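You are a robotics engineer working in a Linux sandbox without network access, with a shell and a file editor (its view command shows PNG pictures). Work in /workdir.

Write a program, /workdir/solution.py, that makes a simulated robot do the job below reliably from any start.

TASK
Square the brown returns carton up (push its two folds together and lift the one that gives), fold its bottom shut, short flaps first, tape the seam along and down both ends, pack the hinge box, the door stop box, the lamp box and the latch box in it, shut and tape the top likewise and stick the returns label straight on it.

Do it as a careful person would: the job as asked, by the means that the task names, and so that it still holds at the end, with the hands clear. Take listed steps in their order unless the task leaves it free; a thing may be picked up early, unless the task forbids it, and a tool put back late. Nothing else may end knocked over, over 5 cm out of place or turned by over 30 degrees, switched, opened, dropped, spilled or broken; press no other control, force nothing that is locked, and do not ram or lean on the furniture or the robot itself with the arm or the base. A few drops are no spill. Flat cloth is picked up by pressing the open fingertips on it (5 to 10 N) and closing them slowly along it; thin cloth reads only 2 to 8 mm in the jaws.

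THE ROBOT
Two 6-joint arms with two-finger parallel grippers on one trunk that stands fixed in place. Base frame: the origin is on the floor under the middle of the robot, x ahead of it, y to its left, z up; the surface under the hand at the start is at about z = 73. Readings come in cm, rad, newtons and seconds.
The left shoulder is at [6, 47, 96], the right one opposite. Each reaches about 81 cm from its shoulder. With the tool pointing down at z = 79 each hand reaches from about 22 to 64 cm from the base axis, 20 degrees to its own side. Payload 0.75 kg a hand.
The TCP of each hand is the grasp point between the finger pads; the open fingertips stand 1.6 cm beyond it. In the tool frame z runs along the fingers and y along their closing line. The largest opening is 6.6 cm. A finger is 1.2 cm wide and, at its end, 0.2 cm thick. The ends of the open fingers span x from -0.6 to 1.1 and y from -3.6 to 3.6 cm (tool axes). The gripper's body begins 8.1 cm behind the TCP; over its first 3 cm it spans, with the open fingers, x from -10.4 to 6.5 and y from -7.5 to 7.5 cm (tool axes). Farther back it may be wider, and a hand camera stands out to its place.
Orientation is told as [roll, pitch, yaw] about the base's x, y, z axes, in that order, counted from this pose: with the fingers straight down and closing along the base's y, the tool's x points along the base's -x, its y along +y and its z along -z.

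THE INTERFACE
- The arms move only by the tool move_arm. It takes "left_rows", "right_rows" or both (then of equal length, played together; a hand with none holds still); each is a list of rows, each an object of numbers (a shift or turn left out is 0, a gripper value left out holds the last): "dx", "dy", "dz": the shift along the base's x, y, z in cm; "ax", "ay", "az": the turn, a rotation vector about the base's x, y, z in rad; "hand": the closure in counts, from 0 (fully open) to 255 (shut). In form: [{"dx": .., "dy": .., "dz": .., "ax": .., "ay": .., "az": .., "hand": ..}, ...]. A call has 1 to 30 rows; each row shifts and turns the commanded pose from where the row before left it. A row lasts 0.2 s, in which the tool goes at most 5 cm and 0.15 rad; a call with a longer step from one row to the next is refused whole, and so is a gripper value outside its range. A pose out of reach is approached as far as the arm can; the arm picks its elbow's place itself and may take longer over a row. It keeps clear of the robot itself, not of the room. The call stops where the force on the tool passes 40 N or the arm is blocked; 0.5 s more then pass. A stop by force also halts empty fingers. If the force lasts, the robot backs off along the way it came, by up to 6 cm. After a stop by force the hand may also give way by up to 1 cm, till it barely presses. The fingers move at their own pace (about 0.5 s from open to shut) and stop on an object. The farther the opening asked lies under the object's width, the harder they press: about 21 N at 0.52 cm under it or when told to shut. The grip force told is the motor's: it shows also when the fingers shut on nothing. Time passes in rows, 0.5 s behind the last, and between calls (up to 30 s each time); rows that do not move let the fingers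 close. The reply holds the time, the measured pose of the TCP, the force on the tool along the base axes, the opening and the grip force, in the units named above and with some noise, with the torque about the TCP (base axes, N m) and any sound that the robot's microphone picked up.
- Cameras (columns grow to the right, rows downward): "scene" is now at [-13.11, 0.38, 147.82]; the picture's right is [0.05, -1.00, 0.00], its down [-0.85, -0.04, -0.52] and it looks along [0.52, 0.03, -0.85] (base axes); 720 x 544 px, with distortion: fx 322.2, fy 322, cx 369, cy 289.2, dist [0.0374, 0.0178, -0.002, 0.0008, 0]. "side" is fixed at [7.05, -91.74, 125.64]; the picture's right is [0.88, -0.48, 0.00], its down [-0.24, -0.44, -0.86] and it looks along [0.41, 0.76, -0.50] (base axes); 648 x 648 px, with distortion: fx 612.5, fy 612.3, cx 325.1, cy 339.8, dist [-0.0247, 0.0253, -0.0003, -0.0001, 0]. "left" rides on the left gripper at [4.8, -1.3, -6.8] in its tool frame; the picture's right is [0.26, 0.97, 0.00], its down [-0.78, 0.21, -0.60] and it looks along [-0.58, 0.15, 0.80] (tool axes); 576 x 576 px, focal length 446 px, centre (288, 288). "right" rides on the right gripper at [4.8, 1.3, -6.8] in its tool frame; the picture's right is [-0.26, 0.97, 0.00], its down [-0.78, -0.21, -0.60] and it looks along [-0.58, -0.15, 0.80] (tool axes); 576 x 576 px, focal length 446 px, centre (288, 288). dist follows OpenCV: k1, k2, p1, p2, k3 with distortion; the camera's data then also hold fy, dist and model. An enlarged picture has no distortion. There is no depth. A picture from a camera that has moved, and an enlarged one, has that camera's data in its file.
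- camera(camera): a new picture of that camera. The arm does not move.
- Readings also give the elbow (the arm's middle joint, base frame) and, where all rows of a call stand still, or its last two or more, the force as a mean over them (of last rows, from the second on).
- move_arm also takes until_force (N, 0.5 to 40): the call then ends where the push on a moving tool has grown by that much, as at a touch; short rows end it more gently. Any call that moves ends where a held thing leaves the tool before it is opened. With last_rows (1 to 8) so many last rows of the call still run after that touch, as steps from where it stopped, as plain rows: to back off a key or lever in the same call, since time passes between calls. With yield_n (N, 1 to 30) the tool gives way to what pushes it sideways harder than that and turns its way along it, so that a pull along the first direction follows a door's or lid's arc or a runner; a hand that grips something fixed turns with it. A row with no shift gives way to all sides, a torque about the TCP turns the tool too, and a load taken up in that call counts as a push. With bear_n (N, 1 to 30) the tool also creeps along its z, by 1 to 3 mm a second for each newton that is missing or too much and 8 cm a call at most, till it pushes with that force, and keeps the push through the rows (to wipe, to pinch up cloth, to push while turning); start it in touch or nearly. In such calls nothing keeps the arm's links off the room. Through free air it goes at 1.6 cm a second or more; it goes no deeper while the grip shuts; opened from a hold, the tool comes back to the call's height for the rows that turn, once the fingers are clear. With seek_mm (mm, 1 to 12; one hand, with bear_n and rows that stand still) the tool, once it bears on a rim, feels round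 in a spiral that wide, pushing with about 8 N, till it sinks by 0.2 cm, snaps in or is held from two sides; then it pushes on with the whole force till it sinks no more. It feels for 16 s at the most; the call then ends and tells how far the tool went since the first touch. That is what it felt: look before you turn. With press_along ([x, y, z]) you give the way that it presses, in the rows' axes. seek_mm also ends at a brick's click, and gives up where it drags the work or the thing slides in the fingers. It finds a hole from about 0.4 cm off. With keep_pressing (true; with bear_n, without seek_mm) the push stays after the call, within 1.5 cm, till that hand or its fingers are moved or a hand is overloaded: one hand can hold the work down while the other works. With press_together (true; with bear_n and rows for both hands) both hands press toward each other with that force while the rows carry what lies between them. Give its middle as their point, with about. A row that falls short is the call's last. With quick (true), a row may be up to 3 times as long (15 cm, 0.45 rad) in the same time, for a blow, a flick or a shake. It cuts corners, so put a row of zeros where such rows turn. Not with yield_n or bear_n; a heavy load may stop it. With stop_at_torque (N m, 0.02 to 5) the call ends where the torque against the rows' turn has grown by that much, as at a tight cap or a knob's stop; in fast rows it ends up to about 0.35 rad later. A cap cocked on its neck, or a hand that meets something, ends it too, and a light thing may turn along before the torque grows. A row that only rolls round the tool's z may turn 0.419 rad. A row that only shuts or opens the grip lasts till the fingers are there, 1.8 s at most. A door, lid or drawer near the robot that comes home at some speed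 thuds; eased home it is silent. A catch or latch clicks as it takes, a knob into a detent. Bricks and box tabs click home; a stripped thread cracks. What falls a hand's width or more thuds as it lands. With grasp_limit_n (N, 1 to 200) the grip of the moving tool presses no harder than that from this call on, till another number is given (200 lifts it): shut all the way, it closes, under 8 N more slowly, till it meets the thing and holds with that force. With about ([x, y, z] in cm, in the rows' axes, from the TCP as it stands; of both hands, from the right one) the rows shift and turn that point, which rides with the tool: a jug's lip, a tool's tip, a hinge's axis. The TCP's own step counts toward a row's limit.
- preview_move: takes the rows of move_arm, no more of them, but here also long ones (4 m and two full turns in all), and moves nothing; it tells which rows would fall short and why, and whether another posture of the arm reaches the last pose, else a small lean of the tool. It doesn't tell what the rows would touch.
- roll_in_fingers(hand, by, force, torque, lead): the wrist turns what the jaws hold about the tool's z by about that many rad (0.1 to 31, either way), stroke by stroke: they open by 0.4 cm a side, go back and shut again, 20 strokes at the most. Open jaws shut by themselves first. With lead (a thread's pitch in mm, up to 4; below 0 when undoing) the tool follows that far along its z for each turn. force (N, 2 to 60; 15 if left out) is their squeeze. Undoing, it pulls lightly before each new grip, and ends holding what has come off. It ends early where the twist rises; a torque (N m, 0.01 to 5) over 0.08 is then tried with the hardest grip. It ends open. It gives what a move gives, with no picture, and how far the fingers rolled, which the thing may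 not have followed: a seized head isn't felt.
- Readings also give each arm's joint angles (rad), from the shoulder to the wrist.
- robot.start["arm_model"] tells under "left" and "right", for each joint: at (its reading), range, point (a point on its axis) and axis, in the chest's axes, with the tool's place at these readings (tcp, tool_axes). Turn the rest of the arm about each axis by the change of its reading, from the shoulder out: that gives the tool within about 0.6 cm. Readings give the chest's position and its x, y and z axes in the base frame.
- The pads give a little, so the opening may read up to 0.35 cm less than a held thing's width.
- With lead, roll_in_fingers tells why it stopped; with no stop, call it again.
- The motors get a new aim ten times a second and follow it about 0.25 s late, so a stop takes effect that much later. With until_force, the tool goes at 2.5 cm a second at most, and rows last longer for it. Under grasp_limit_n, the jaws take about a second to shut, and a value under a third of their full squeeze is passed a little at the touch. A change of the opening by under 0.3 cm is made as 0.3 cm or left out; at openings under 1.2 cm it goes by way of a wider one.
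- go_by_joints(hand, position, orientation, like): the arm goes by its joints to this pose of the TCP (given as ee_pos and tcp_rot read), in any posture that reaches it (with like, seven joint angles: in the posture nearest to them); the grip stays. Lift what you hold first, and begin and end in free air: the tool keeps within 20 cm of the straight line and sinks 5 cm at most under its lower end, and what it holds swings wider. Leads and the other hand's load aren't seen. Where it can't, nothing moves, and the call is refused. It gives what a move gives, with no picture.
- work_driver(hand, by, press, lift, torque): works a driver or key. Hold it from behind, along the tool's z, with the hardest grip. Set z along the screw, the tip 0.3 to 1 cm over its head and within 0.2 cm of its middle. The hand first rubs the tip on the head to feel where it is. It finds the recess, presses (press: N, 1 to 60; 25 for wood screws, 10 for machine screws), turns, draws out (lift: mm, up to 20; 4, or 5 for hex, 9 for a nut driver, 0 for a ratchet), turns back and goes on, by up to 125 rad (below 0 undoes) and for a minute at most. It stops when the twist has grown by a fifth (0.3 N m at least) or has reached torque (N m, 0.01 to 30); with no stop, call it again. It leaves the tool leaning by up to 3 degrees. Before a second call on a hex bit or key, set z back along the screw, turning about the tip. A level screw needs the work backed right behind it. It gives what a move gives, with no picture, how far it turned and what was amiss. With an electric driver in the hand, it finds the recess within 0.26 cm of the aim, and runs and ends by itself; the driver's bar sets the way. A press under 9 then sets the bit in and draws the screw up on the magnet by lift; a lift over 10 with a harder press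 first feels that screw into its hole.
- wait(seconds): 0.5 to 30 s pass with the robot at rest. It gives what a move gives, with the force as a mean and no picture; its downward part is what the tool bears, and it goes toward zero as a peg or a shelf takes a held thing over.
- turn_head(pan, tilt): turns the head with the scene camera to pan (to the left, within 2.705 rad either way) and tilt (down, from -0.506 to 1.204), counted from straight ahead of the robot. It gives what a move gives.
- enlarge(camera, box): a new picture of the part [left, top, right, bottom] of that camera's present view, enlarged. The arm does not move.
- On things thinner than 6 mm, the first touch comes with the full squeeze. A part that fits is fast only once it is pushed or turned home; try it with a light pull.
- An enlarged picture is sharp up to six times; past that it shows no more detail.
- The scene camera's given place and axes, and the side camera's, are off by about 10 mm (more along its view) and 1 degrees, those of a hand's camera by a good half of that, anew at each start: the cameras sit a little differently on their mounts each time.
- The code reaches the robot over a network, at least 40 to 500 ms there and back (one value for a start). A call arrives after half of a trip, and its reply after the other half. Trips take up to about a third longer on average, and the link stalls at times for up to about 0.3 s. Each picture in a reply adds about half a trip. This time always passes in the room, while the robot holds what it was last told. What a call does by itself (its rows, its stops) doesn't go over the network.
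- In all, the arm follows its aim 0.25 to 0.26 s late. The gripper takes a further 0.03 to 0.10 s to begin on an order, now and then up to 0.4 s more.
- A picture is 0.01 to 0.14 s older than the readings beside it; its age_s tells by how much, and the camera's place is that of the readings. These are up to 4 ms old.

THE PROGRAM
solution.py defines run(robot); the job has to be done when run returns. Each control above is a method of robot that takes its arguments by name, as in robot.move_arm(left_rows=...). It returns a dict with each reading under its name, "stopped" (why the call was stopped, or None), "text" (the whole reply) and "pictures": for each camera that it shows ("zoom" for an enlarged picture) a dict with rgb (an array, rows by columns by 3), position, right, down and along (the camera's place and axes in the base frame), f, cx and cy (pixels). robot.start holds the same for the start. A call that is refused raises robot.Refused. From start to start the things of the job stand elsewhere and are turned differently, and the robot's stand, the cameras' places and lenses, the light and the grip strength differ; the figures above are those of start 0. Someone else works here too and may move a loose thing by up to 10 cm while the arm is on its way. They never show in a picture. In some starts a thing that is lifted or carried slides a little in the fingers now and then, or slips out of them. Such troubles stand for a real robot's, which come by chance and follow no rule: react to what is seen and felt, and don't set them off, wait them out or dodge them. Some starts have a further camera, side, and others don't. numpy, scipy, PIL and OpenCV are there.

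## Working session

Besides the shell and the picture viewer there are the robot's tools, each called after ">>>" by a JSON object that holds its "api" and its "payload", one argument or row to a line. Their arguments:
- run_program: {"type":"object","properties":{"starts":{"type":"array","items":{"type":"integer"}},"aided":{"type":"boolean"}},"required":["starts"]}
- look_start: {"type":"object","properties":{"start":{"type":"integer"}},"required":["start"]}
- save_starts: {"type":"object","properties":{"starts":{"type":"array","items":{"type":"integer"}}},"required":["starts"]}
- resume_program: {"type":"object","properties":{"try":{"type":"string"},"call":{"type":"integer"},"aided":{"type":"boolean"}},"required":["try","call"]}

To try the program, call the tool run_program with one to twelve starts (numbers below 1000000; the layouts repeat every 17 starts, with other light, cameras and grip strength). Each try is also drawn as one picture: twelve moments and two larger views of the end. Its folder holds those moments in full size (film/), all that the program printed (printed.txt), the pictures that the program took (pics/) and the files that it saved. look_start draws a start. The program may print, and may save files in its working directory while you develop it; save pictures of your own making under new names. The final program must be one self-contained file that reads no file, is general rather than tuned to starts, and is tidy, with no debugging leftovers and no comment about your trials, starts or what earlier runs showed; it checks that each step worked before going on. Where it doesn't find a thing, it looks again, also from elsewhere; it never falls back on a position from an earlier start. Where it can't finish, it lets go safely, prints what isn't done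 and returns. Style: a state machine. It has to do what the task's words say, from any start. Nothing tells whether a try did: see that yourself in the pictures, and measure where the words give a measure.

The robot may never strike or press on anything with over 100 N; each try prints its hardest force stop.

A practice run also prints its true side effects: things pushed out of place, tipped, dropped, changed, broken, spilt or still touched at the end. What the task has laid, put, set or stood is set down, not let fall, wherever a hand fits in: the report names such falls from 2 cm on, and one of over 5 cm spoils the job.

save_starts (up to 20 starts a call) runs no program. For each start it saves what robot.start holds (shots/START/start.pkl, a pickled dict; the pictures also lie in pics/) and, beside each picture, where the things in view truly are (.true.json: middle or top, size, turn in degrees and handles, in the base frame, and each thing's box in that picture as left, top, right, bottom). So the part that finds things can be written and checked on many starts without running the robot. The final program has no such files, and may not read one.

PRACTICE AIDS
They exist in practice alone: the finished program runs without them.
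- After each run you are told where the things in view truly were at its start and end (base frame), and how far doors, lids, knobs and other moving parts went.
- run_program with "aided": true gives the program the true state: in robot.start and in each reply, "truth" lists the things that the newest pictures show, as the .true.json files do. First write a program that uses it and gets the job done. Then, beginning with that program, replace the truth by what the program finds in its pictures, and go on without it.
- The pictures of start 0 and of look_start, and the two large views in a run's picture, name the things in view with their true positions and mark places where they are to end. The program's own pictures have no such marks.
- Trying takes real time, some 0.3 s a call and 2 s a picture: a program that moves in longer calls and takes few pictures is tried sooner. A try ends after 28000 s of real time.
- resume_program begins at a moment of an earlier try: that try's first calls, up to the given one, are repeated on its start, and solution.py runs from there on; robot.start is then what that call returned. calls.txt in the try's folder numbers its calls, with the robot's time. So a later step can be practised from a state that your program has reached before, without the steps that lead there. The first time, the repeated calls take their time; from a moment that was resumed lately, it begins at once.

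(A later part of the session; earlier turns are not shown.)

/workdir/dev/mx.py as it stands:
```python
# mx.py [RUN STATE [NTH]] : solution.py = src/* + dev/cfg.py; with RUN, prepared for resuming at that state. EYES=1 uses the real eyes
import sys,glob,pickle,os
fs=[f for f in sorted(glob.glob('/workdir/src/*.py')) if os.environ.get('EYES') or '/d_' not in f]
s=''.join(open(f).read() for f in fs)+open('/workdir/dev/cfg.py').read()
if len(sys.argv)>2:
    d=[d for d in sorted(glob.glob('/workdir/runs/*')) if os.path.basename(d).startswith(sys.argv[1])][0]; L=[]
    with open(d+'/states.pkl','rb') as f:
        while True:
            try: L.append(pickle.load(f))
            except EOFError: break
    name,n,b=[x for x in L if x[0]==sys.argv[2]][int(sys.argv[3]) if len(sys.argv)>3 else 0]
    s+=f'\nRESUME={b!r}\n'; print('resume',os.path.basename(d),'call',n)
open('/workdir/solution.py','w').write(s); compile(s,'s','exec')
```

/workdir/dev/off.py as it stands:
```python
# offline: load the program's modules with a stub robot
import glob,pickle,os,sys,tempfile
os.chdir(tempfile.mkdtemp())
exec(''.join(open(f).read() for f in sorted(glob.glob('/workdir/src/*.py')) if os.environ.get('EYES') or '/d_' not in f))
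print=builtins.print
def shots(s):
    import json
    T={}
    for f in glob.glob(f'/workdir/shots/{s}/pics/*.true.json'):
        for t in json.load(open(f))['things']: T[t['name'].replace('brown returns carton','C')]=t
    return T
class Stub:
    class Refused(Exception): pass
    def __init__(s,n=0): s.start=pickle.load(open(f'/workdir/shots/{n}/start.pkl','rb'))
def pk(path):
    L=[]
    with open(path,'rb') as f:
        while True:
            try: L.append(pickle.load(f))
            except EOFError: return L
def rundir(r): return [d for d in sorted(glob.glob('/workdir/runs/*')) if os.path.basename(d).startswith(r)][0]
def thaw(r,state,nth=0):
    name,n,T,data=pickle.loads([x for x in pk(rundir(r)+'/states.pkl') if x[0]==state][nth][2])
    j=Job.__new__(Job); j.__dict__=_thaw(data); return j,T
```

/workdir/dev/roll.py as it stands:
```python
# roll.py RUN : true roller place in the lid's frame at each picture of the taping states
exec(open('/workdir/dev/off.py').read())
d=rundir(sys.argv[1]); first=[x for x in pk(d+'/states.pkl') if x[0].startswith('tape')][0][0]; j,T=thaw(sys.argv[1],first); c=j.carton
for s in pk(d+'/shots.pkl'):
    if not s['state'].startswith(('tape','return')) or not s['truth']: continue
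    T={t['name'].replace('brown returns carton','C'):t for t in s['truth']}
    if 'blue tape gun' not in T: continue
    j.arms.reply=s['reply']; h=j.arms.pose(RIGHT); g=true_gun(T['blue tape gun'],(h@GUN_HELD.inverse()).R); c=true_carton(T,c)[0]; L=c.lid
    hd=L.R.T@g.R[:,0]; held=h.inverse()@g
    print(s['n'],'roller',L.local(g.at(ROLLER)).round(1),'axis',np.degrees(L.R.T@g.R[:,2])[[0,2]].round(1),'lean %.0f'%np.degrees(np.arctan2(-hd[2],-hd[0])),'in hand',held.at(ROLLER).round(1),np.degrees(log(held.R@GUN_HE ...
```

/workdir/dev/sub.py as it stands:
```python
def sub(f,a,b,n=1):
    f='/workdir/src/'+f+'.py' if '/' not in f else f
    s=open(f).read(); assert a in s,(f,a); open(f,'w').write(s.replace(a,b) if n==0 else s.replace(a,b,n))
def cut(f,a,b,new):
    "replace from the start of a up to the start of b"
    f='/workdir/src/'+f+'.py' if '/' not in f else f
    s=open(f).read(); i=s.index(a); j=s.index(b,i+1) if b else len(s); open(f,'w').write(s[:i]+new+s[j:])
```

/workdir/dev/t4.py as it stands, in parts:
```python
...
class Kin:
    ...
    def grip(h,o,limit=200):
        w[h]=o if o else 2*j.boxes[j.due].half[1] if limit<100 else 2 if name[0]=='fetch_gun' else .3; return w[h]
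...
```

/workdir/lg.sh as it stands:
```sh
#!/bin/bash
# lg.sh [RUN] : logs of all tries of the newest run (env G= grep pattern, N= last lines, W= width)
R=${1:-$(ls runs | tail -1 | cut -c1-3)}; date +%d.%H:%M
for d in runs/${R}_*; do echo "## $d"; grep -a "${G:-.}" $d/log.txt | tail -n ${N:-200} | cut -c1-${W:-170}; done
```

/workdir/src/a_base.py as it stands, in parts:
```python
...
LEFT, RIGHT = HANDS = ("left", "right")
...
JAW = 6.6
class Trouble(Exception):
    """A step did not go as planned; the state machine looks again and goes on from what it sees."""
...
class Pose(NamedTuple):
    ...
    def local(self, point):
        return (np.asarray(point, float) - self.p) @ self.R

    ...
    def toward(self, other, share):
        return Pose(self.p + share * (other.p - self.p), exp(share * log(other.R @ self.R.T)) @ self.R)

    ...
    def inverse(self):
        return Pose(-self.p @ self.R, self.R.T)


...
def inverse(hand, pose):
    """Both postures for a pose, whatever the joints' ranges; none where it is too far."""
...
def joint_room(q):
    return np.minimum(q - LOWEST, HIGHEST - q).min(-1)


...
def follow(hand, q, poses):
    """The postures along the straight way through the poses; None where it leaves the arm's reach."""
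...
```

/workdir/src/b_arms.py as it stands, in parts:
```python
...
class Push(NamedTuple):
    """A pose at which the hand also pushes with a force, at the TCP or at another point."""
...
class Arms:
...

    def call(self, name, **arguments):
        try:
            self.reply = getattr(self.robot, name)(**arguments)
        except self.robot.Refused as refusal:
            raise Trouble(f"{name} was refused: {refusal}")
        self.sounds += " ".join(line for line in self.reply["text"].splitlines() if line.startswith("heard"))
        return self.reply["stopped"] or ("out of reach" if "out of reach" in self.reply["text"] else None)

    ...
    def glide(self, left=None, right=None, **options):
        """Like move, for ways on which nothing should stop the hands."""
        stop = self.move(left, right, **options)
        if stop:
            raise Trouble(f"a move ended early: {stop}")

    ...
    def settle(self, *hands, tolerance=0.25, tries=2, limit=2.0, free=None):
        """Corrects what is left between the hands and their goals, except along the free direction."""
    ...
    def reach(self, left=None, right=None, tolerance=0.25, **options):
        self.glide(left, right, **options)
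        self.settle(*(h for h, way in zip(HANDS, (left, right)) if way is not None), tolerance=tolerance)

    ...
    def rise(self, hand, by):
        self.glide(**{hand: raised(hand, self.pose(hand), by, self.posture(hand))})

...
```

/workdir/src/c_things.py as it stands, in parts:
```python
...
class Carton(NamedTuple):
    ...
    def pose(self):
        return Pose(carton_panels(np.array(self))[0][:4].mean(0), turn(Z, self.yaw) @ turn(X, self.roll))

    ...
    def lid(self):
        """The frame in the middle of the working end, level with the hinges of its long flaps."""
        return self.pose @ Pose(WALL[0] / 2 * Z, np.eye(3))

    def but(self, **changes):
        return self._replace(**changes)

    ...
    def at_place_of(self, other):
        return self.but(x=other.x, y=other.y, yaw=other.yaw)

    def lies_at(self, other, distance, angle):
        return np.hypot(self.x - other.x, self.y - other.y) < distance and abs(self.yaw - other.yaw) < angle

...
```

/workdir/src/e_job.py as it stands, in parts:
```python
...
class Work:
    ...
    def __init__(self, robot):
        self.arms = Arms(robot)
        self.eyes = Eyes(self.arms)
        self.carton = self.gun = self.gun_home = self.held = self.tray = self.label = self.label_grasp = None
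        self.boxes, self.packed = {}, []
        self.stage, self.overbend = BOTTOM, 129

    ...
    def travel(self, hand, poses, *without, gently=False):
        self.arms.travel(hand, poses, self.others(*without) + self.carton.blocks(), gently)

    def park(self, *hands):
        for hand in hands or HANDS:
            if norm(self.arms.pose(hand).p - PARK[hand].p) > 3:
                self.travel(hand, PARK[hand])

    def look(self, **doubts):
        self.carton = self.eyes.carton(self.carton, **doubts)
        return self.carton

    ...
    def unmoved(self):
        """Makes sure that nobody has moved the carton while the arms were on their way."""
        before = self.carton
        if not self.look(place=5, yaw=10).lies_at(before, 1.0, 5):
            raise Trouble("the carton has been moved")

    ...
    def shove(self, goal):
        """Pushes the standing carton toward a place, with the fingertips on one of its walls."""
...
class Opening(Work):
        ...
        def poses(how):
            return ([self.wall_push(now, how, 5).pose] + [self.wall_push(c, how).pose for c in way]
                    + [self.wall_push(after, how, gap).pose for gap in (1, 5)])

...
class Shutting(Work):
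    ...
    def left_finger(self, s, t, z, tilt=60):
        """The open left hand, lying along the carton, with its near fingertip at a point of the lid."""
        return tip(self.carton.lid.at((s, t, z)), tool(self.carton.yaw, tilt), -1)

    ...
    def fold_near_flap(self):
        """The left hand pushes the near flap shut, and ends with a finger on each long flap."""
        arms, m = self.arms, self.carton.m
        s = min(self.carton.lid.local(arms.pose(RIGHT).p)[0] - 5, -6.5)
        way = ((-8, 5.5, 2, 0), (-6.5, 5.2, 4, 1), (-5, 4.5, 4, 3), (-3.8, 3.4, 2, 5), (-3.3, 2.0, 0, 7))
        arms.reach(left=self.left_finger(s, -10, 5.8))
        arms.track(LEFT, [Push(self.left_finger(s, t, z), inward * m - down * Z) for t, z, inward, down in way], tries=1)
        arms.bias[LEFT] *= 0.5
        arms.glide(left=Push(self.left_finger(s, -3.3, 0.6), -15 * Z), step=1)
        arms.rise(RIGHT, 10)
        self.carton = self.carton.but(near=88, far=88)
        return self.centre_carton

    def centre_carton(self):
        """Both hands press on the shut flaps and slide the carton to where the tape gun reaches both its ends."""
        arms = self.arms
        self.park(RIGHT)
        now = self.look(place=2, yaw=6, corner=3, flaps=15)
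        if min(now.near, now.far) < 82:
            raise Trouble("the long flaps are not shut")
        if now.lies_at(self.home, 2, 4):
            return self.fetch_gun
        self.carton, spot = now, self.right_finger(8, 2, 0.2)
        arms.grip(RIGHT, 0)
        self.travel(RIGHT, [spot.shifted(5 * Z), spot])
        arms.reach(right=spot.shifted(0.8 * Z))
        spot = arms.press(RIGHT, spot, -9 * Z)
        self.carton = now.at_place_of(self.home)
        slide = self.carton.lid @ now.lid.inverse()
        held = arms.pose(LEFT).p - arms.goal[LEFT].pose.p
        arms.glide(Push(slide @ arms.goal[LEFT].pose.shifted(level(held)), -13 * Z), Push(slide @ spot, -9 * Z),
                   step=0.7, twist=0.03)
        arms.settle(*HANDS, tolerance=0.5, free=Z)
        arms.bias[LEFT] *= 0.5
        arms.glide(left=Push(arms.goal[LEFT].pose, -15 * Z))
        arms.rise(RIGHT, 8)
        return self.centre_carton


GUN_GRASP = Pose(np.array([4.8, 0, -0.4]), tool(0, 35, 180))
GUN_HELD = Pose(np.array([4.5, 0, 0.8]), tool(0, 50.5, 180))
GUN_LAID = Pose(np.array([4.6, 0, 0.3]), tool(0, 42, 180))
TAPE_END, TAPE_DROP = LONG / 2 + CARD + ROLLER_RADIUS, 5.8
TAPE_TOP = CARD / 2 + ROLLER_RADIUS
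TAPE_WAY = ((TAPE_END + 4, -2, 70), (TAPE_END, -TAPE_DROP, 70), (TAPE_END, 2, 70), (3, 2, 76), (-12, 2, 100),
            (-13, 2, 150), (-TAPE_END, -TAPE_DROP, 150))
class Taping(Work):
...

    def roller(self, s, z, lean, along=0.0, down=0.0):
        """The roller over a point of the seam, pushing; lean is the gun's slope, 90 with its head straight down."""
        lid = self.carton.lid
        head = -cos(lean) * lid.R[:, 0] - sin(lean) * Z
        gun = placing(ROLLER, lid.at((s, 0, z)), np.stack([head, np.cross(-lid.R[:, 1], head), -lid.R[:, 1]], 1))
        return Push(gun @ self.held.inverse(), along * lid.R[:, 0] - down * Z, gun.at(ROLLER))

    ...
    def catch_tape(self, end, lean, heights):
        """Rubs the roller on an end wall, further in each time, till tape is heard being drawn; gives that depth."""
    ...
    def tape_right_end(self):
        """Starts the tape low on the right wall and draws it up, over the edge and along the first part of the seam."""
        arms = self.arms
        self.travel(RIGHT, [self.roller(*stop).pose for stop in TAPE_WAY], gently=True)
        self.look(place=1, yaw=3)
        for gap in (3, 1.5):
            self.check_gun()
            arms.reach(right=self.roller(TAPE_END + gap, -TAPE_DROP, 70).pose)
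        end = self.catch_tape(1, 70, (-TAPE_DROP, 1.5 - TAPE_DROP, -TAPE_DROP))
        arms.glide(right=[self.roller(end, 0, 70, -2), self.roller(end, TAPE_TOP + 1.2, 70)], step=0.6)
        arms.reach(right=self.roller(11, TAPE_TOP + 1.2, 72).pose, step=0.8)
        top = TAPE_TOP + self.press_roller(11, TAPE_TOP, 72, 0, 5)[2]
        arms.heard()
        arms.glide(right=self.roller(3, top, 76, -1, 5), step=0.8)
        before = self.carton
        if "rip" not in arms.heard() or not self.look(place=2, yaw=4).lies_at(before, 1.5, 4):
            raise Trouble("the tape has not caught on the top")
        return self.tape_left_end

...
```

View /workdir/v/a.png

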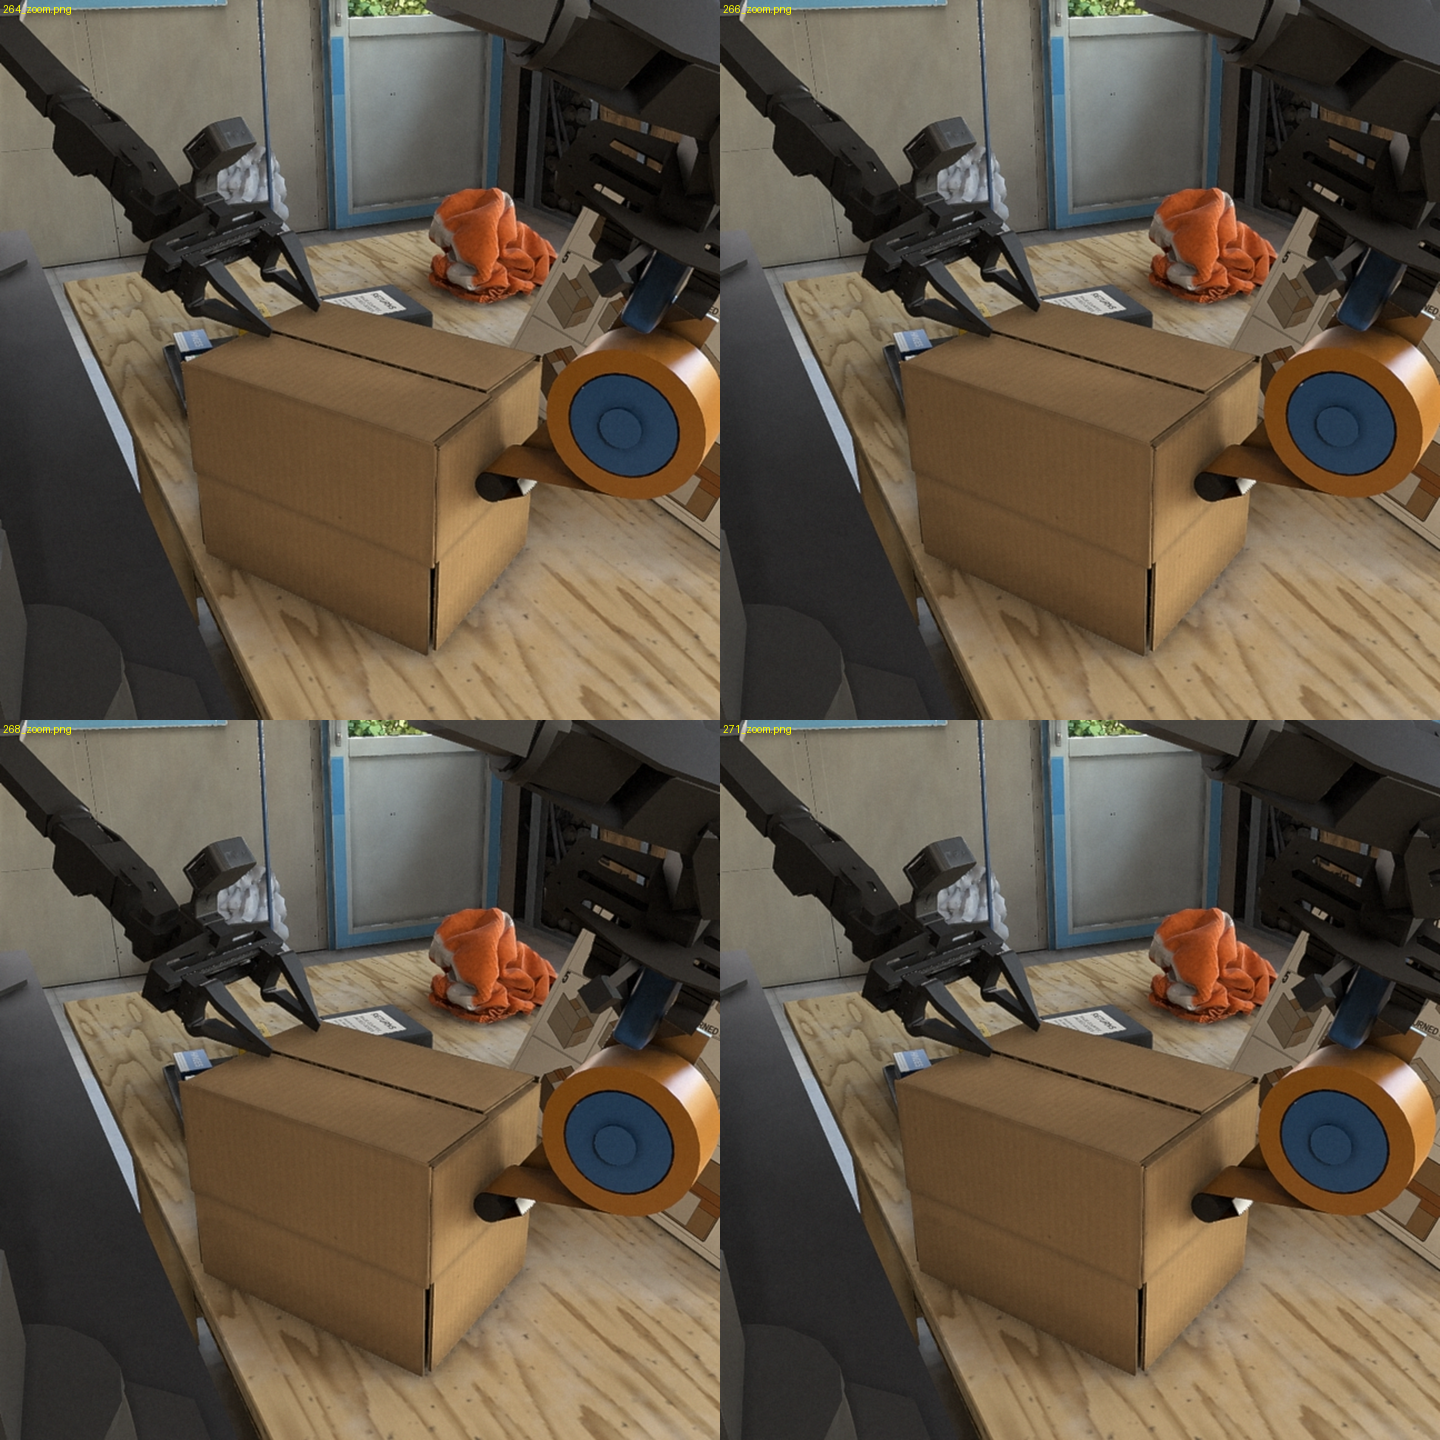

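```bash
cd /workdir && grep -av "^   T" runs/051*/log.txt | head -24 | cut -c1-150; echo; grep -av "^   T" runs/049*/log.txt | head -30 | cut -c1-150; echo;  grep -av "^   T" runs/055*/log.txt | grep -a "roller\|!" | head -30 | cut -c1-150
```

```text
 t=216.2 r p[45.39, -54.97, 103.93] r[0.435, -0.611, 0.058] F[-6.0, 3.1, -5.0] T[-0.09, 0.05, 0.09] w2.18 g33.4 
     near roller [15.08 -0.35 -5.09] pred [15.66 -0.62 -5.71] th 67 w [ 0.03 -1.    0.  ] F [ 0.38  0.93 -7.8 ] w 2.18
     near roller [14.51 -0.03 -5.17] pred [14.35 -0.08 -5.09] th 70 w [ 0. -1. -0.] F [ 3.33  6.52 -4.4 ] w 2.18
     touch roller [13.56 -0.18 -4.94] pred [13.51 -0.15 -4.92] th 70 w [-0.03 -1.    0.02] F [ 4.89  2.7  -2.4 ] w 2.18
    ! 13.3 0 70 ['heard: rip']
     up roller [13.4  -0.17 -0.24] pred [13.32 -0.18 -0.12] th 70 w [-0.02 -1.    0.01] F [ 3.    0.24 -9.5 ] w 2.18
     corner roller [12.29 -0.01  1.31] pred [12.    0.1   1.63] th 74 w [-0.02 -1.    0.02] F [ 5.14  4.92 -0.4 ] w 2.18
    ! 8 1.2 75 ['heard: snap, rip']
    ! 4 1.2 75 ['heard: rip']
     top roller [ 3.92 -0.29  1.49] pred [ 4.07 -0.01  1.69] th 75 w [-0.02 -1.    0.02] F [2.51 2.79 3.4 ] w 2.18
 t=236.1 l p[33.2, -16.57, 93.8] r[-0.031, -0.92, -1.262] F[0.1, 0.4, -3.8] T[-0.09, -0.06, -0.04] w6.59 g0.0 
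 t=239.7 l p[33.09, 18.1, 99.95] r[-0.047, -0.963, -1.243] F[4.3, -3.8, 0.2] T[-0.06, 0.1, 0.14] w6.59 g0.0 
    ! -1 1.2 85 ['heard: rip, rip']
    ! -6 1.2 95 ['heard: rip']
    ! -11 1.2 105 ['heard: rip, rip']
     top roller [-10.65  -0.51   1.41] pred [-10.92   0.04   1.74] th 105 w [-0.02 -1.    0.02] F [ 5.51 -3.54  0.1 ] w 2.18
     far roller [-16.41  -0.53  -5.02] pred [-16.94   0.03  -4.65] th 115 w [-0.03 -1.    0.02] F [-3.68  2.68 -2.1 ] w 2.18
     wall2 roller [-12.54   0.1   -4.46] pred [-12.55   0.03  -4.49] th 116 w [ 0.01 -1.    0.  ] F [-7.89  3.95 -3.5 ] w 2.18
     wall2 roller [-12.58   0.17  -4.57] pred [-12.59   0.13  -4.49] th 126 w [ 0. -1. -0.] F [-10.9    5.07  -2.2 ] w 2.18
     wall2 roller [-12.76   0.13  -4.52] pred [-12.73   0.05  -4.43] th 136 w [ 0. -1. -0.] F [-13.96   5.99  -3.8 ] w 2.18
     wall2 roller [-12.84  -0.07  -4.56] pred [-12.82  -0.06  -4.47] th 144 w [ 0.01 -1.    0.02] F [-15.95   7.01  -2.8 ] w 2.18

 t=247.2 l p[33.13, -16.4, 95.8] r[-0.03, -0.92, -1.262] F[0.0, 1.0, -4.6] T[-0.08, -0.1, 0.01] w6.59 g0.1 
 t=250.0 l p[28.16, 7.75, 101.77] r[-0.037, -0.956, -1.256] F[2.5, -5.4, 0.2] T[0.01, -0.06, 0.09] w6.59 g0.1 
     left gone roller [ 3.55 -0.07  5.1 ] pred [ 3.54 -0.18  5.14] th 54 w [-0.01 -1.    0.02] F [ 1.51  0.17 -7.2 ] w 2.18
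2 2 [ 2.17 -0.03  2.1 ] [ 2.53  3.2  -2.  ]
1 2 [1.37 0.16 1.89] [ 4.08  5.56 -3.7 ]
0 2 [0.3  0.01 1.94] [ 3.22  4.77 -3.8 ]
-1.5 2 [-1.24  0.11  1.87] [ 3.4   6.08 -3.7 ]
-3 2 [-2.77 -0.01  1.95] [ 3.07  5.65 -2.8 ]
-4.5 2 [-4.23 -0.01  1.86] [ 3.07  5.65 -3.9 ]
-6 2 [-5.72  0.14  1.79] [ 2.34  6.71 -3.7 ]
    ! -8 2 50 ['heard: snap']
-8 2 [-7.89  0.02  1.8 ] [ 1.67  5.87 -3.8 ]
     snap roller [-7.69  0.04  1.45] pred [-7.89  0.02  1.8 ] th 51 w [ 0. -1. -0.] F [ 1.67  5.87 -3.8 ] w 2.18
    ! -3 3 56 ['heard: rip']
     second roller [-2.65  0.22  1.26] pred [-2.75  0.17  1.44] th 57 w [-0.01 -1.   -0.  ] F [1.06 0.41 2.2 ] w 2.18
    ! 0 1.2 58 ['heard: rip']
     backward roller [-0.07  0.1   2.86] pred [ 0.03 -0.01  2.94] th 57 w [-0.01 -1.    0.02] F [-1.36 -0.01 -9.  ] w 2.18
    ! 0 12 58 ['heard: snap']
     up roller [ 0.35  0.24 13.92] pred [ 0.27  0.33 14.19] th 58 w [ 0. -1. -0.] F [-1.92 -3.6  -9.9 ] w 2.18
     up roller [ 0.35  0.24 13.92] pred [ 0.27  0.33 14.19] th 58 w [ 0. -1. -0.] F [-1.92 -3.6  -9.9 ] w 2.18

     beside roller [-14.09  -0.11  -2.13] pred [-14.1   -0.04  -2.19] th 153 w [-0. -1.  0.] F [-15.6    8.07  -4.3 ] w 2.18
     press roller [-13.82   0.02  -2.18] pred [-13.75   0.01  -2.07] th 153 w [ 0. -1. -0.] F [-13.89   6.71  -4.7 ] w 2.18
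     press roller [-13.6    0.02  -2.11] pred [-13.68   0.    -2.11] th 152 w [ 0.02 -1.    0.  ] F [-7.6   3.35 -6.5 ] w 2.18
     press roller [-13.74  -0.07  -2.3 ] pred [-13.57  -0.08  -2.02] th 151 w [ 0.02 -1.   -0.  ] F [-17.58   6.94  -4.7 ] w 2.18
    ! -12.4 -2 153 ['heard: rip']
     press roller [-13.48  -0.13  -2.27] pred [-13.34  -0.2   -2.03] th 151 w [ 0.03 -1.    0.  ] F [-18.49   7.1   -4.4 ] w 2.18
     press roller [-13.46  -0.37  -2.53] pred [-13.13  -0.28  -2.09] th 150 w [ 0.02 -1.   -0.  ] F [-17.97   7.31  -4.1 ] w 2.21
     w2 roller [-13.39  -0.37  -3.6 ] pred [-13.12  -0.37  -3.24] th 150 w [ 0.03 -1.    0.  ] F [-14.28   4.71  -3.1 ] w 2.21
    ! -12 -5 153 ['heard: rip']
     w2 roller [-13.55  -0.27  -4.93] pred [-13.14  -0.32  -4.41] th 149 w [ 0.03 -1.   -0.02] F [-9.28  2.43 -2.6 ] w 2.21
    ! -14 6 120 ['heard: snap']
     away roller [11.33 -0.17 20.19] pred [11.9  -0.64 19.51] th 75 w [ 0.05 -1.   -0.05] F [ -4.55  -3.42 -11.  ] w 2.18
```

```bash
cd /workdir && cat > /tmp/p.py <<'EOF'
exec(open('/workdir/dev/sub.py').read())
cut('e_job','''        arms.rise(RIGHT, 10)
        self.carton = self.carton.but(near=88, far=88)''','GUN_GRASP =','''        arms.rise(RIGHT, 10)
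        self.carton = self.carton.but(near=88, far=88)
        self.park(RIGHT)
        return self.check_long_flaps

    def check_long_flaps(self):
        carton = self.look(place=2, yaw=6, corner=3, flaps=15)
        if min(carton.near, carton.far) < 82:
            raise Trouble("the long flaps are not shut")
        if self.can_tape() and abs(carton.lid.local(self.arms.pose(LEFT).p)[1]) < 1.7:
            return self.fetch_gun
        self.arms.rise(LEFT, 9)
        self.carton = carton.but(near=55, far=55)
        return self.hold_long_flaps

    def hold_long_flaps(self):
        """Presses the half-open long flaps shut with the left hand, once the carton stands where it can be taped."""
        arms, carton = self.arms, self.look(place=5, yaw=10, corner=3, flaps=20)
        if not self.can_tape():
            self.park()
            self.shove(carton.at_place_of(self.home))
            return self.hold_long_flaps
        above, down = (self.left_finger(-8.5, -3.3, z) for z in (8, 0.6))
        arms.grip(LEFT, JAW)
        self.travel(LEFT, [above, down])
        self.unmoved()
        arms.reach(left=above.toward(down, 0.35))
        arms.glide(left=Push(down, -15 * Z), step=0.8)
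        arms.settle(LEFT, tolerance=0.6, free=Z)
        self.carton = carton.but(near=88, far=88)
        return self.check_long_flaps


''')
sub('e_job','''    def roller(self, s, z, lean, along=0.0, down=0.0):''','''    def can_tape(self):
        """Whether the gun reaches both ends of the carton where it stands, and the left hand its flaps."""
        ways = {RIGHT: [self.roller(*stop).pose for stop in TAPE_WAY], LEFT: [self.left_finger(-8.5, -3.3, 0.6)]}
        return self.carton.lies_at(self.home, 4.5, 14) and all(self.arms.leeway(h, way) > 0.17 for h, way in ways.items())

    def roller(self, s, z, lean, along=0.0, down=0.0):''')
sub('e_job','self.carton = self.gun = self.gun_home = self.held = self.tray = self.label = self.label_grasp = None','''self.carton = self.gun = self.gun_home = self.tray = self.label = self.label_grasp = None
        self.held = GUN_HELD.inverse()''')
sub('b_arms','''    def call(self, name''','''    def leeway(self, hand, poses):
        """How far the joints stay from their ends on the way through the poses."""
        ways = [follow(hand, q, poses[1:]) for q in inverse(hand, poses[0])]
        return max((joint_room(way).min() for way in ways if way is not None), default=-1)

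    def call(self, name''')
sub('e_job','''            arms.reach(right=self.roller(TAPE_END + gap, -TAPE_DROP, 70).pose)
        end = self.catch_tape(1, 70, (-TAPE_DROP, 1.5 - TAPE_DROP, -TAPE_DROP))
        arms.glide(right=[self.roller(end, 0, 70, -2), self.roller(end, TAPE_TOP + 1.2, 70)], step=0.6)''','''            arms.reach(right=self.roller(TAPE_END + gap, -4, 70).pose)
        end = self.catch_tape(1, 70, (-4, -2.5, -4))
        arms.glide(right=self.roller(end, -TAPE_DROP, 70, -2), step=0.6)
        arms.glide(right=[self.roller(end, 0, 70, -2), self.roller(end, TAPE_TOP + 1.2, 70)], step=0.6)''')
EOF
python3 /tmp/p.py; cat > dev/cfg.py <<'EOF'
STOP=lambda n,j:n=='lay_on_side'
TRACE=('return_gun',); FILM={'tape_right_end':22,'tape_left_end':22}; CAM='side'
RENAME={'centre_carton':'check_long_flaps'}
def _h(j): j.held=j.held or GUN_HELD.inverse()
HOOK={'check_long_flaps':_h}
EOF
python3 dev/mx.py 079 centre_carton 1
```

```text
resume 079_start14 call 188
```

>>> {"api": "resume_program", "payload": {
  "try": "079_start14",
  "call": 188,
  "aided": true
}}

```text
start 14: the program ran to its end; ended at 353 s after 115 calls; force stops 0; side effects: none; picture: runs/081_start14/film.png
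truly, at the start (base frame, cm): brown returns carton middle [42.0, -11.8, 73.2], turned -90.0 degrees; hinge box middle [32.9, 24.1, 74.9], turned -95.0 degrees; brown returns carton inside top [37.5, -11.8, 81.8], turned -90.0 degrees; door stop box middle [31.9, 13.9, 75.4], turned -95.0 degrees; lamp box middle [40.7, 23.3, 76.3], turned -95.0 degrees; latch box middle [39.9, 13.1, 75.1], turned -95.0 degrees; returns label middle [51.9, 15.7, 80.5], turned -90.0 degrees; brown returns carton left bottom flap middle [33.0, -8.3, 73.9], turned to 0.0 degrees (shut 90.0, open 0.0); brown returns carton front bottom flap middle [32.6, -11.8, 73.2], turned to 0.0 degrees (shut 90.0, open 0.0); brown returns carton left wall middle [42.0, -8.3, 73.9], turned to 2.0 degrees (shut 90.0, open 0.0); brown returns carton back bottom flap middle [32.6, -28.8, 74.2], turned to 0.0 degrees (shut 90.0, open 0.0); brown returns carton back wall middle [42.0, -28.8, 74.2], turned to 178.0 degrees (shut 90.0, open 0.0); brown returns carton left top flap middle [51.0, -8.3, 73.9], turned to 0.0 degrees (shut 90.0, open 0.0); brown returns carton front top flap middle [51.4, -11.8, 73.2], turned to 0.0 degrees (shut 90.0, open 0.0); brown returns carton right bottom flap middle [33.0, -32.3, 73.5], turned to -0.0 degrees (shut 90.0, open 0.0); spares tray middle [36.4, 18.5, 73.6], turned -95.0 degrees
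truly, at the end (base frame, cm): brown returns carton middle [28.7, -26.6, 86.6], turned -58.0 degrees; hinge box middle [32.9, 24.1, 74.9], turned -95.0 degrees; brown returns carton inside top [36.1, -22.1, 91.1], turned -58.0 degrees; door stop box middle [31.9, 13.9, 75.4], turned -95.0 degrees; lamp box middle [40.7, 23.3, 76.3], turned -95.0 degrees; latch box middle [39.9, 13.1, 75.1], turned -95.0 degrees; returns label middle [51.9, 15.7, 80.5], turned -90.0 degrees; brown returns carton right bottom flap middle [40.3, -28.8, 91.3], turned to 90.0 degrees (shut 90.0, open 0.0); brown returns carton right wall middle [42.6, -32.5, 86.6], turned to 89.7 degrees (shut 90.0, open 0.0); blue tape gun middle [43.1, -56.0, 75.9], turned 8.0 degrees; brown returns carton front bottom flap middle [32.4, -24.4, 91.7], turned to 90.2 degrees (shut 90.0, open 0.0); brown returns carton right top flap middle [42.5, -32.5, 77.6], turned to 0.6 degrees (shut 90.0, open 0.0); brown returns carton front top flap middle [28.7, -26.7, 77.3], turned to -0.4 degrees (shut 90.0, open 0.0); brown returns carton back bottom flap middle [39.9, -19.9, 91.7], turned to 90.3 degrees (shut 90.0, open 0.0); brown returns carton left bottom flap middle [32.0, -15.4, 91.3], turned to 90.0 degrees (shut 90.0, open 0.0); brown returns carton back wall middle [43.6, -17.6, 86.6], turned to 90.3 degrees (shut 90.0, open 0.0)
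truly, parts that move: brown returns carton left bottom flap turns from 90 (shut) to 0 (open) degrees: 0 at the start, 0 to 107.5 on the way, 90 at the end; brown returns carton front bottom flap turns from 90 (shut) to 0 (open) degrees: 0 at the start, -0.9 to 90.3 on the way, 90.2 at the end; brown returns carton left wall turns from 90 (shut) to 0 (open) degrees: 2 at the start, 2 to 92.1 on the way, 89.7 at the end; brown returns carton back bottom flap turns from 90 (shut) to 0 (open) degrees: 0 at the start, -9.3 to 90.4 on the way, 90.3 at the end; brown returns carton back wall turns from 90 (shut) to 0 (open) degrees: 178 at the start, 87.9 to 178 on the way, 90.3 at the end; brown returns carton left top flap turns from 90 (shut) to 0 (open) degrees: 0 at the start, -1.4 to 0 on the way, -1.3 at the end; brown returns carton front top flap turns from 90 (shut) to 0 (open) degrees: 0 at the start, -4.9 to 4.8 on the way, -0.4 at the end; brown returns carton right bottom flap turns from 90 (shut) to 0 (open) degrees: -0 at the start, -0 to 157 on the way, 90 at the end
```

```bash
cd /workdir && ./lg.sh | uniq | cut -c1-110; python3 dev/roll.py 081 | cut -c1-60
```

```text
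30.03:50
## runs/081_start14
== check_long_flaps n=188 t=232.2
    carton n=190 (36.8,-21.8) yaw -59 roll -0 th 92.1 N90 F89 L90 R90 | 5 11 -1 1 up 0.1
== hold_long_flaps n=191 t=234.0
    carton n=192 (36.1,-22.1) yaw -59 roll -0 th 89.9 N53 F53 L88 R88 | 5 6 -1 1 up 0.1
    carton n=195 (36.1,-22.1) yaw -59 roll -0 th 89.9 N53 F53 L88 R88 | 5 6 -1 1 up 0.1
== check_long_flaps n=199 t=240.4
    carton n=200 (36.1,-22.1) yaw -59 roll -0 th 89.8 N90 F90 L90 R90 | 2 6 -1 1 up 0.1
== fetch_gun n=200 t=240.4
== tape_right_end n=212 t=256.0
      ~ (36.1,-22.1) yaw -59 roll -0 th 89.8 N90 F90 L90 R90 | 2 6 -1 1 up 0.1
    carton n=218 (36.1,-22.1) yaw -59 roll -0 th 89.8 N90 F90 L90 R90 | 2 6 -1 1 up 0.1
      ~ (36.1,-22.1) yaw -59 roll -0 th 89.8 N90 F90 L90 R90 | 2 6 -1 1 up 0.1
   ! 237 276.4 ['heard: rip']
      ~ (36.2,-22.1) yaw -58 roll -0 th 89.8 N90 F90 L90 R90 | 1 6 -1 1 up 0.1
   ! 239 277.9 ['heard: rip']
      ~ (36.2,-22.1) yaw -58 roll -0 th 89.7 N90 F90 L90 R90 | 1 6 -1 1 up 0.1
   ! 241 281.6 ['heard: rip']
      ~ (36.2,-22.1) yaw -58 roll -0 th 89.7 N90 F90 L90 R90 | 1 6 -1 1 up 0.1
      ~ (36.3,-22.0) yaw -58 roll 0 th 89.7 N90 F90 L90 R90 | 0 6 -1 1 up 0.1
   ! 251 289.1 ['heard: rip, rip']
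      ~ (36.3,-22.0) yaw -58 roll -0 th 89.7 N90 F90 L90 R90 | 0 6 -1 1 up 0.1
    carton n=253 (36.3,-22.0) yaw -58 roll -0 th 89.7 N90 F90 L90 R90 | 0 6 -1 1 up 0.1
== tape_left_end n=253 t=289.1
      ~ (36.3,-22.0) yaw -58 roll -0 th 89.7 N90 F90 L90 R90 | 0 6 -1 1 up 0.1
      ~ (36.8,-21.7) yaw -59 roll -0 th 89.7 N90 F90 L90 R90 | -3 6 -1 1 up -0.0
      ~ (36.9,-21.7) yaw -59 roll -0 th 89.7 N90 F90 L90 R90 | -4 6 -1 1 up -0.0
   ! 270 306.4 ['heard: rip, rip']
      ~ (37.1,-21.5) yaw -58 roll -1 th 89.7 N90 F90 L90 R90 | -5 6 -1 1 up -0.1
   ! 275 311.9 ['heard: snap']
      ~ (37.1,-21.5) yaw -58 roll -1 th 89.7 N90 F90 L90 R90 | -5 6 -1 1 up -0.1
   ! 281 316.2 ['heard: rip']
      ~ (37.1,-21.5) yaw -58 roll -0 th 89.7 N90 F90 L90 R90 | -5 6 -1 1 up -0.1
   ! 283 318.7 ['heard: rip']
      ~ (37.1,-21.5) yaw -58 roll -0 th 89.7 N90 F90 L90 R90 | -5 6 -1 1 up -0.1
   ! 285 325.5 ['heard: snap']
      ~ (37.1,-21.5) yaw -58 roll -0 th 89.7 N90 F90 L90 R90 | -5 6 -1 1 up -0.1
      ~ (36.2,-22.1) yaw -58 roll -0 th 89.7 N90 F90 L90 R90 | -0 6 -1 1 up 0.1
== return_gun n=292 t=333.8
   n=293 t=340.4 r p[ 40.9 -56.7  91.7] err[-1.8 -1.6 -1.5] P[0. 0. 0.] F[ 1.2 -0.3 -0.6] w2.18
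   n=294 t=341.3 r p[ 38.9 -58.4  89.7] err[0.2 0.1 0.5] P[0. 0. 0.] F[ 1.1 -0.1 -1.4] w2.18
   n=296 t=343.4 r p[ 39.  -57.9  80.2] err[ 0.1  0.  -0. ] P[0. 0. 4.] F[ 1.2 -1.4 -1.1] w2.18
   n=297 t=345.5 r p[ 39.  -57.8  76. ] err[ 0.1 -0.   0.2] P[0. 0. 0.] F[-3.5  2.   3.1] w2.18
   n=298 t=347.5 r p[ 39.  -57.9  75.9] err[0.1 0.  0.3] P[0. 0. 0.] F[-0.2  0.9 -0.5] w6.59
   n=299 t=349.7 r p[ 33.  -58.7  87.4] err[ 0.1 -0.1  0.4] P[0. 0. 0.] F[ 0.5  1.7 -3.7] w6.59
   n=300 t=351.1 r p[ 32.6 -52.3  94.3] err[ 0. -0. -0.] P[0. 0. 0.] F[-1.3  0.8 -3.5] w6.59
   n=301 t=352.6 r p[ 26.9 -54.  100.9] err[ 0.1 -0.   0.1] P[0. 0. 0.] F[-0.4 -0.1 -4.6] w6.59
    carton n=303 (36.2,-22.1) yaw -58 roll -0 th 89.7 N90 F90 L90 R90 | -0 6 -1 1 up 0.1
== lay_on_side n=303 t=352.6
214 roller [18.3 -1.5  1.7] axis [-38.6  22.3] lean 50 in ha
215 roller [18.3 -1.5  1.7] axis [-38.6  22.3] lean 50 in ha
217 roller [17.  -1.  -1.4] axis [-1.1 -1.1] lean 68 in hand
218 roller [17.  -1.  -1.4] axis [-1.1 -1.1] lean 68 in hand
219 roller [17.  -1.  -1.4] axis [-1.1 -1.1] lean 68 in hand
221 roller [16.7 -0.3 -4.5] axis [-0.3  0.9] lean 70 in hand
223 roller [16.5 -0.6 -4.5] axis [1. 1.] lean 70 in hand [11
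225 roller [16.2 -0.7 -4.4] axis [0.1 1.9] lean 69 in hand [
226 roller [16.2 -0.7 -4.4] axis [0.1 1.9] lean 69 in hand [
228 roller [14.9  0.2 -3.5] axis [-0.5  0.7] lean 70 in hand
230 roller [14.7 -0.3 -4. ] axis [0.2 1. ] lean 70 in hand [
232 roller [14.7 -0.6 -3.9] axis [0.8 0.9] lean 69 in hand [
234 roller [13.5 -0.4 -3.8] axis [ 1.6 -0. ] lean 70 in hand
236 roller [13.6 -0.3 -4.1] axis [-1.2  1. ] lean 71 in hand
238 roller [13.4 -0.7 -3.9] axis [-0.7  0.9] lean 72 in hand
240 roller [13.4 -0.6 -5.9] axis [-1.6  0.9] lean 72 in hand
242 roller [12.4 -0.8  2.2] axis [1.5 1. ] lean 72 in hand [
244 roller [11.6 -0.8  2.3] axis [1.1 0.9] lean 74 in hand [
246 roller [11.2 -0.7  2.3] axis [1.2 1.1] lean 73 in hand [
248 roller [10.7 -0.2  1.7] axis [-0.9  0.7] lean 71 in hand
250 roller [10.7 -0.9  1.7] axis [1.7 1.1] lean 71 in hand [
252 roller [ 2.5 -1.1  1.7] axis [0.5 1.9] lean 74 in hand [
253 roller [ 2.6 -1.   1.6] axis [0.1 1.8] lean 75 in hand [
255 roller [ 2.5 -1.   1.8] axis [0.4 1.7] lean 75 in hand [
257 roller [ 2.5 -1.   1.8] axis [0.4 1.7] lean 75 in hand [
260 roller [ 2.5 -1.   1.8] axis [0.4 1.7] lean 75 in hand [
262 roller [ 2.5 -0.9  1.8] axis [-0.6  1.7] lean 75 in hand
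264 roller [ 2.4 -1.   1.8] axis [-0.5  1.9] lean 74 in hand
265 roller [ 2.4 -1.   1.8] axis [-0.5  1.9] lean 74 in hand
267 roller [ 2.9 -1.   1.5] axis [-0.   0.5] lean 76 in hand
269 roller [ 2.9 -1.1  1.6] axis [0.9 0.6] lean 76 in hand [
271 roller [-11.7  -1.6   1.5] axis [0.4 1.4] lean 100 in ha
273 roller [-11.8  -1.5   2.8] axis [-0.1  1.5] lean 151 in 
274 roller [-11.8  -1.5   2.8] axis [-0.1  1.5] lean 151 in 
276 roller [-14.8  -1.1  -0.6] axis [0.2 0.5] lean 150 in ha
278 roller [-14.6  -1.3  -1.4] axis [-0.5  0.4] lean 151 in 
280 roller [-14.6  -1.2  -1.5] axis [0.6 1.5] lean 151 in ha
282 roller [-13.8  -1.4  -0.9] axis [-0.7  0.6] lean 147 in 
284 roller [-13.7  -1.3  -5.8] axis [-0.2  0.5] lean 147 in 
286 roller [-3.3 -1.4 10.6] axis [-0.5  1.5] lean 96 in hand
288 roller [ 3.8 -1.5 12.4] axis [-0.3  1.7] lean 83 in hand
290 roller [ 3.6 -0.4 12.5] axis [1.3 1.9] lean 82 in hand [
295 roller [42.9 -1.3 -4.8] axis [ 6.1 56.3] lean 155 in han
302 roller [ 42.7  -1.  -15.7] axis [-0.2 57.3] lean -180 in
303 roller [ 42.7  -1.  -15.7] axis [-0.2 57.3] lean -180 in
```

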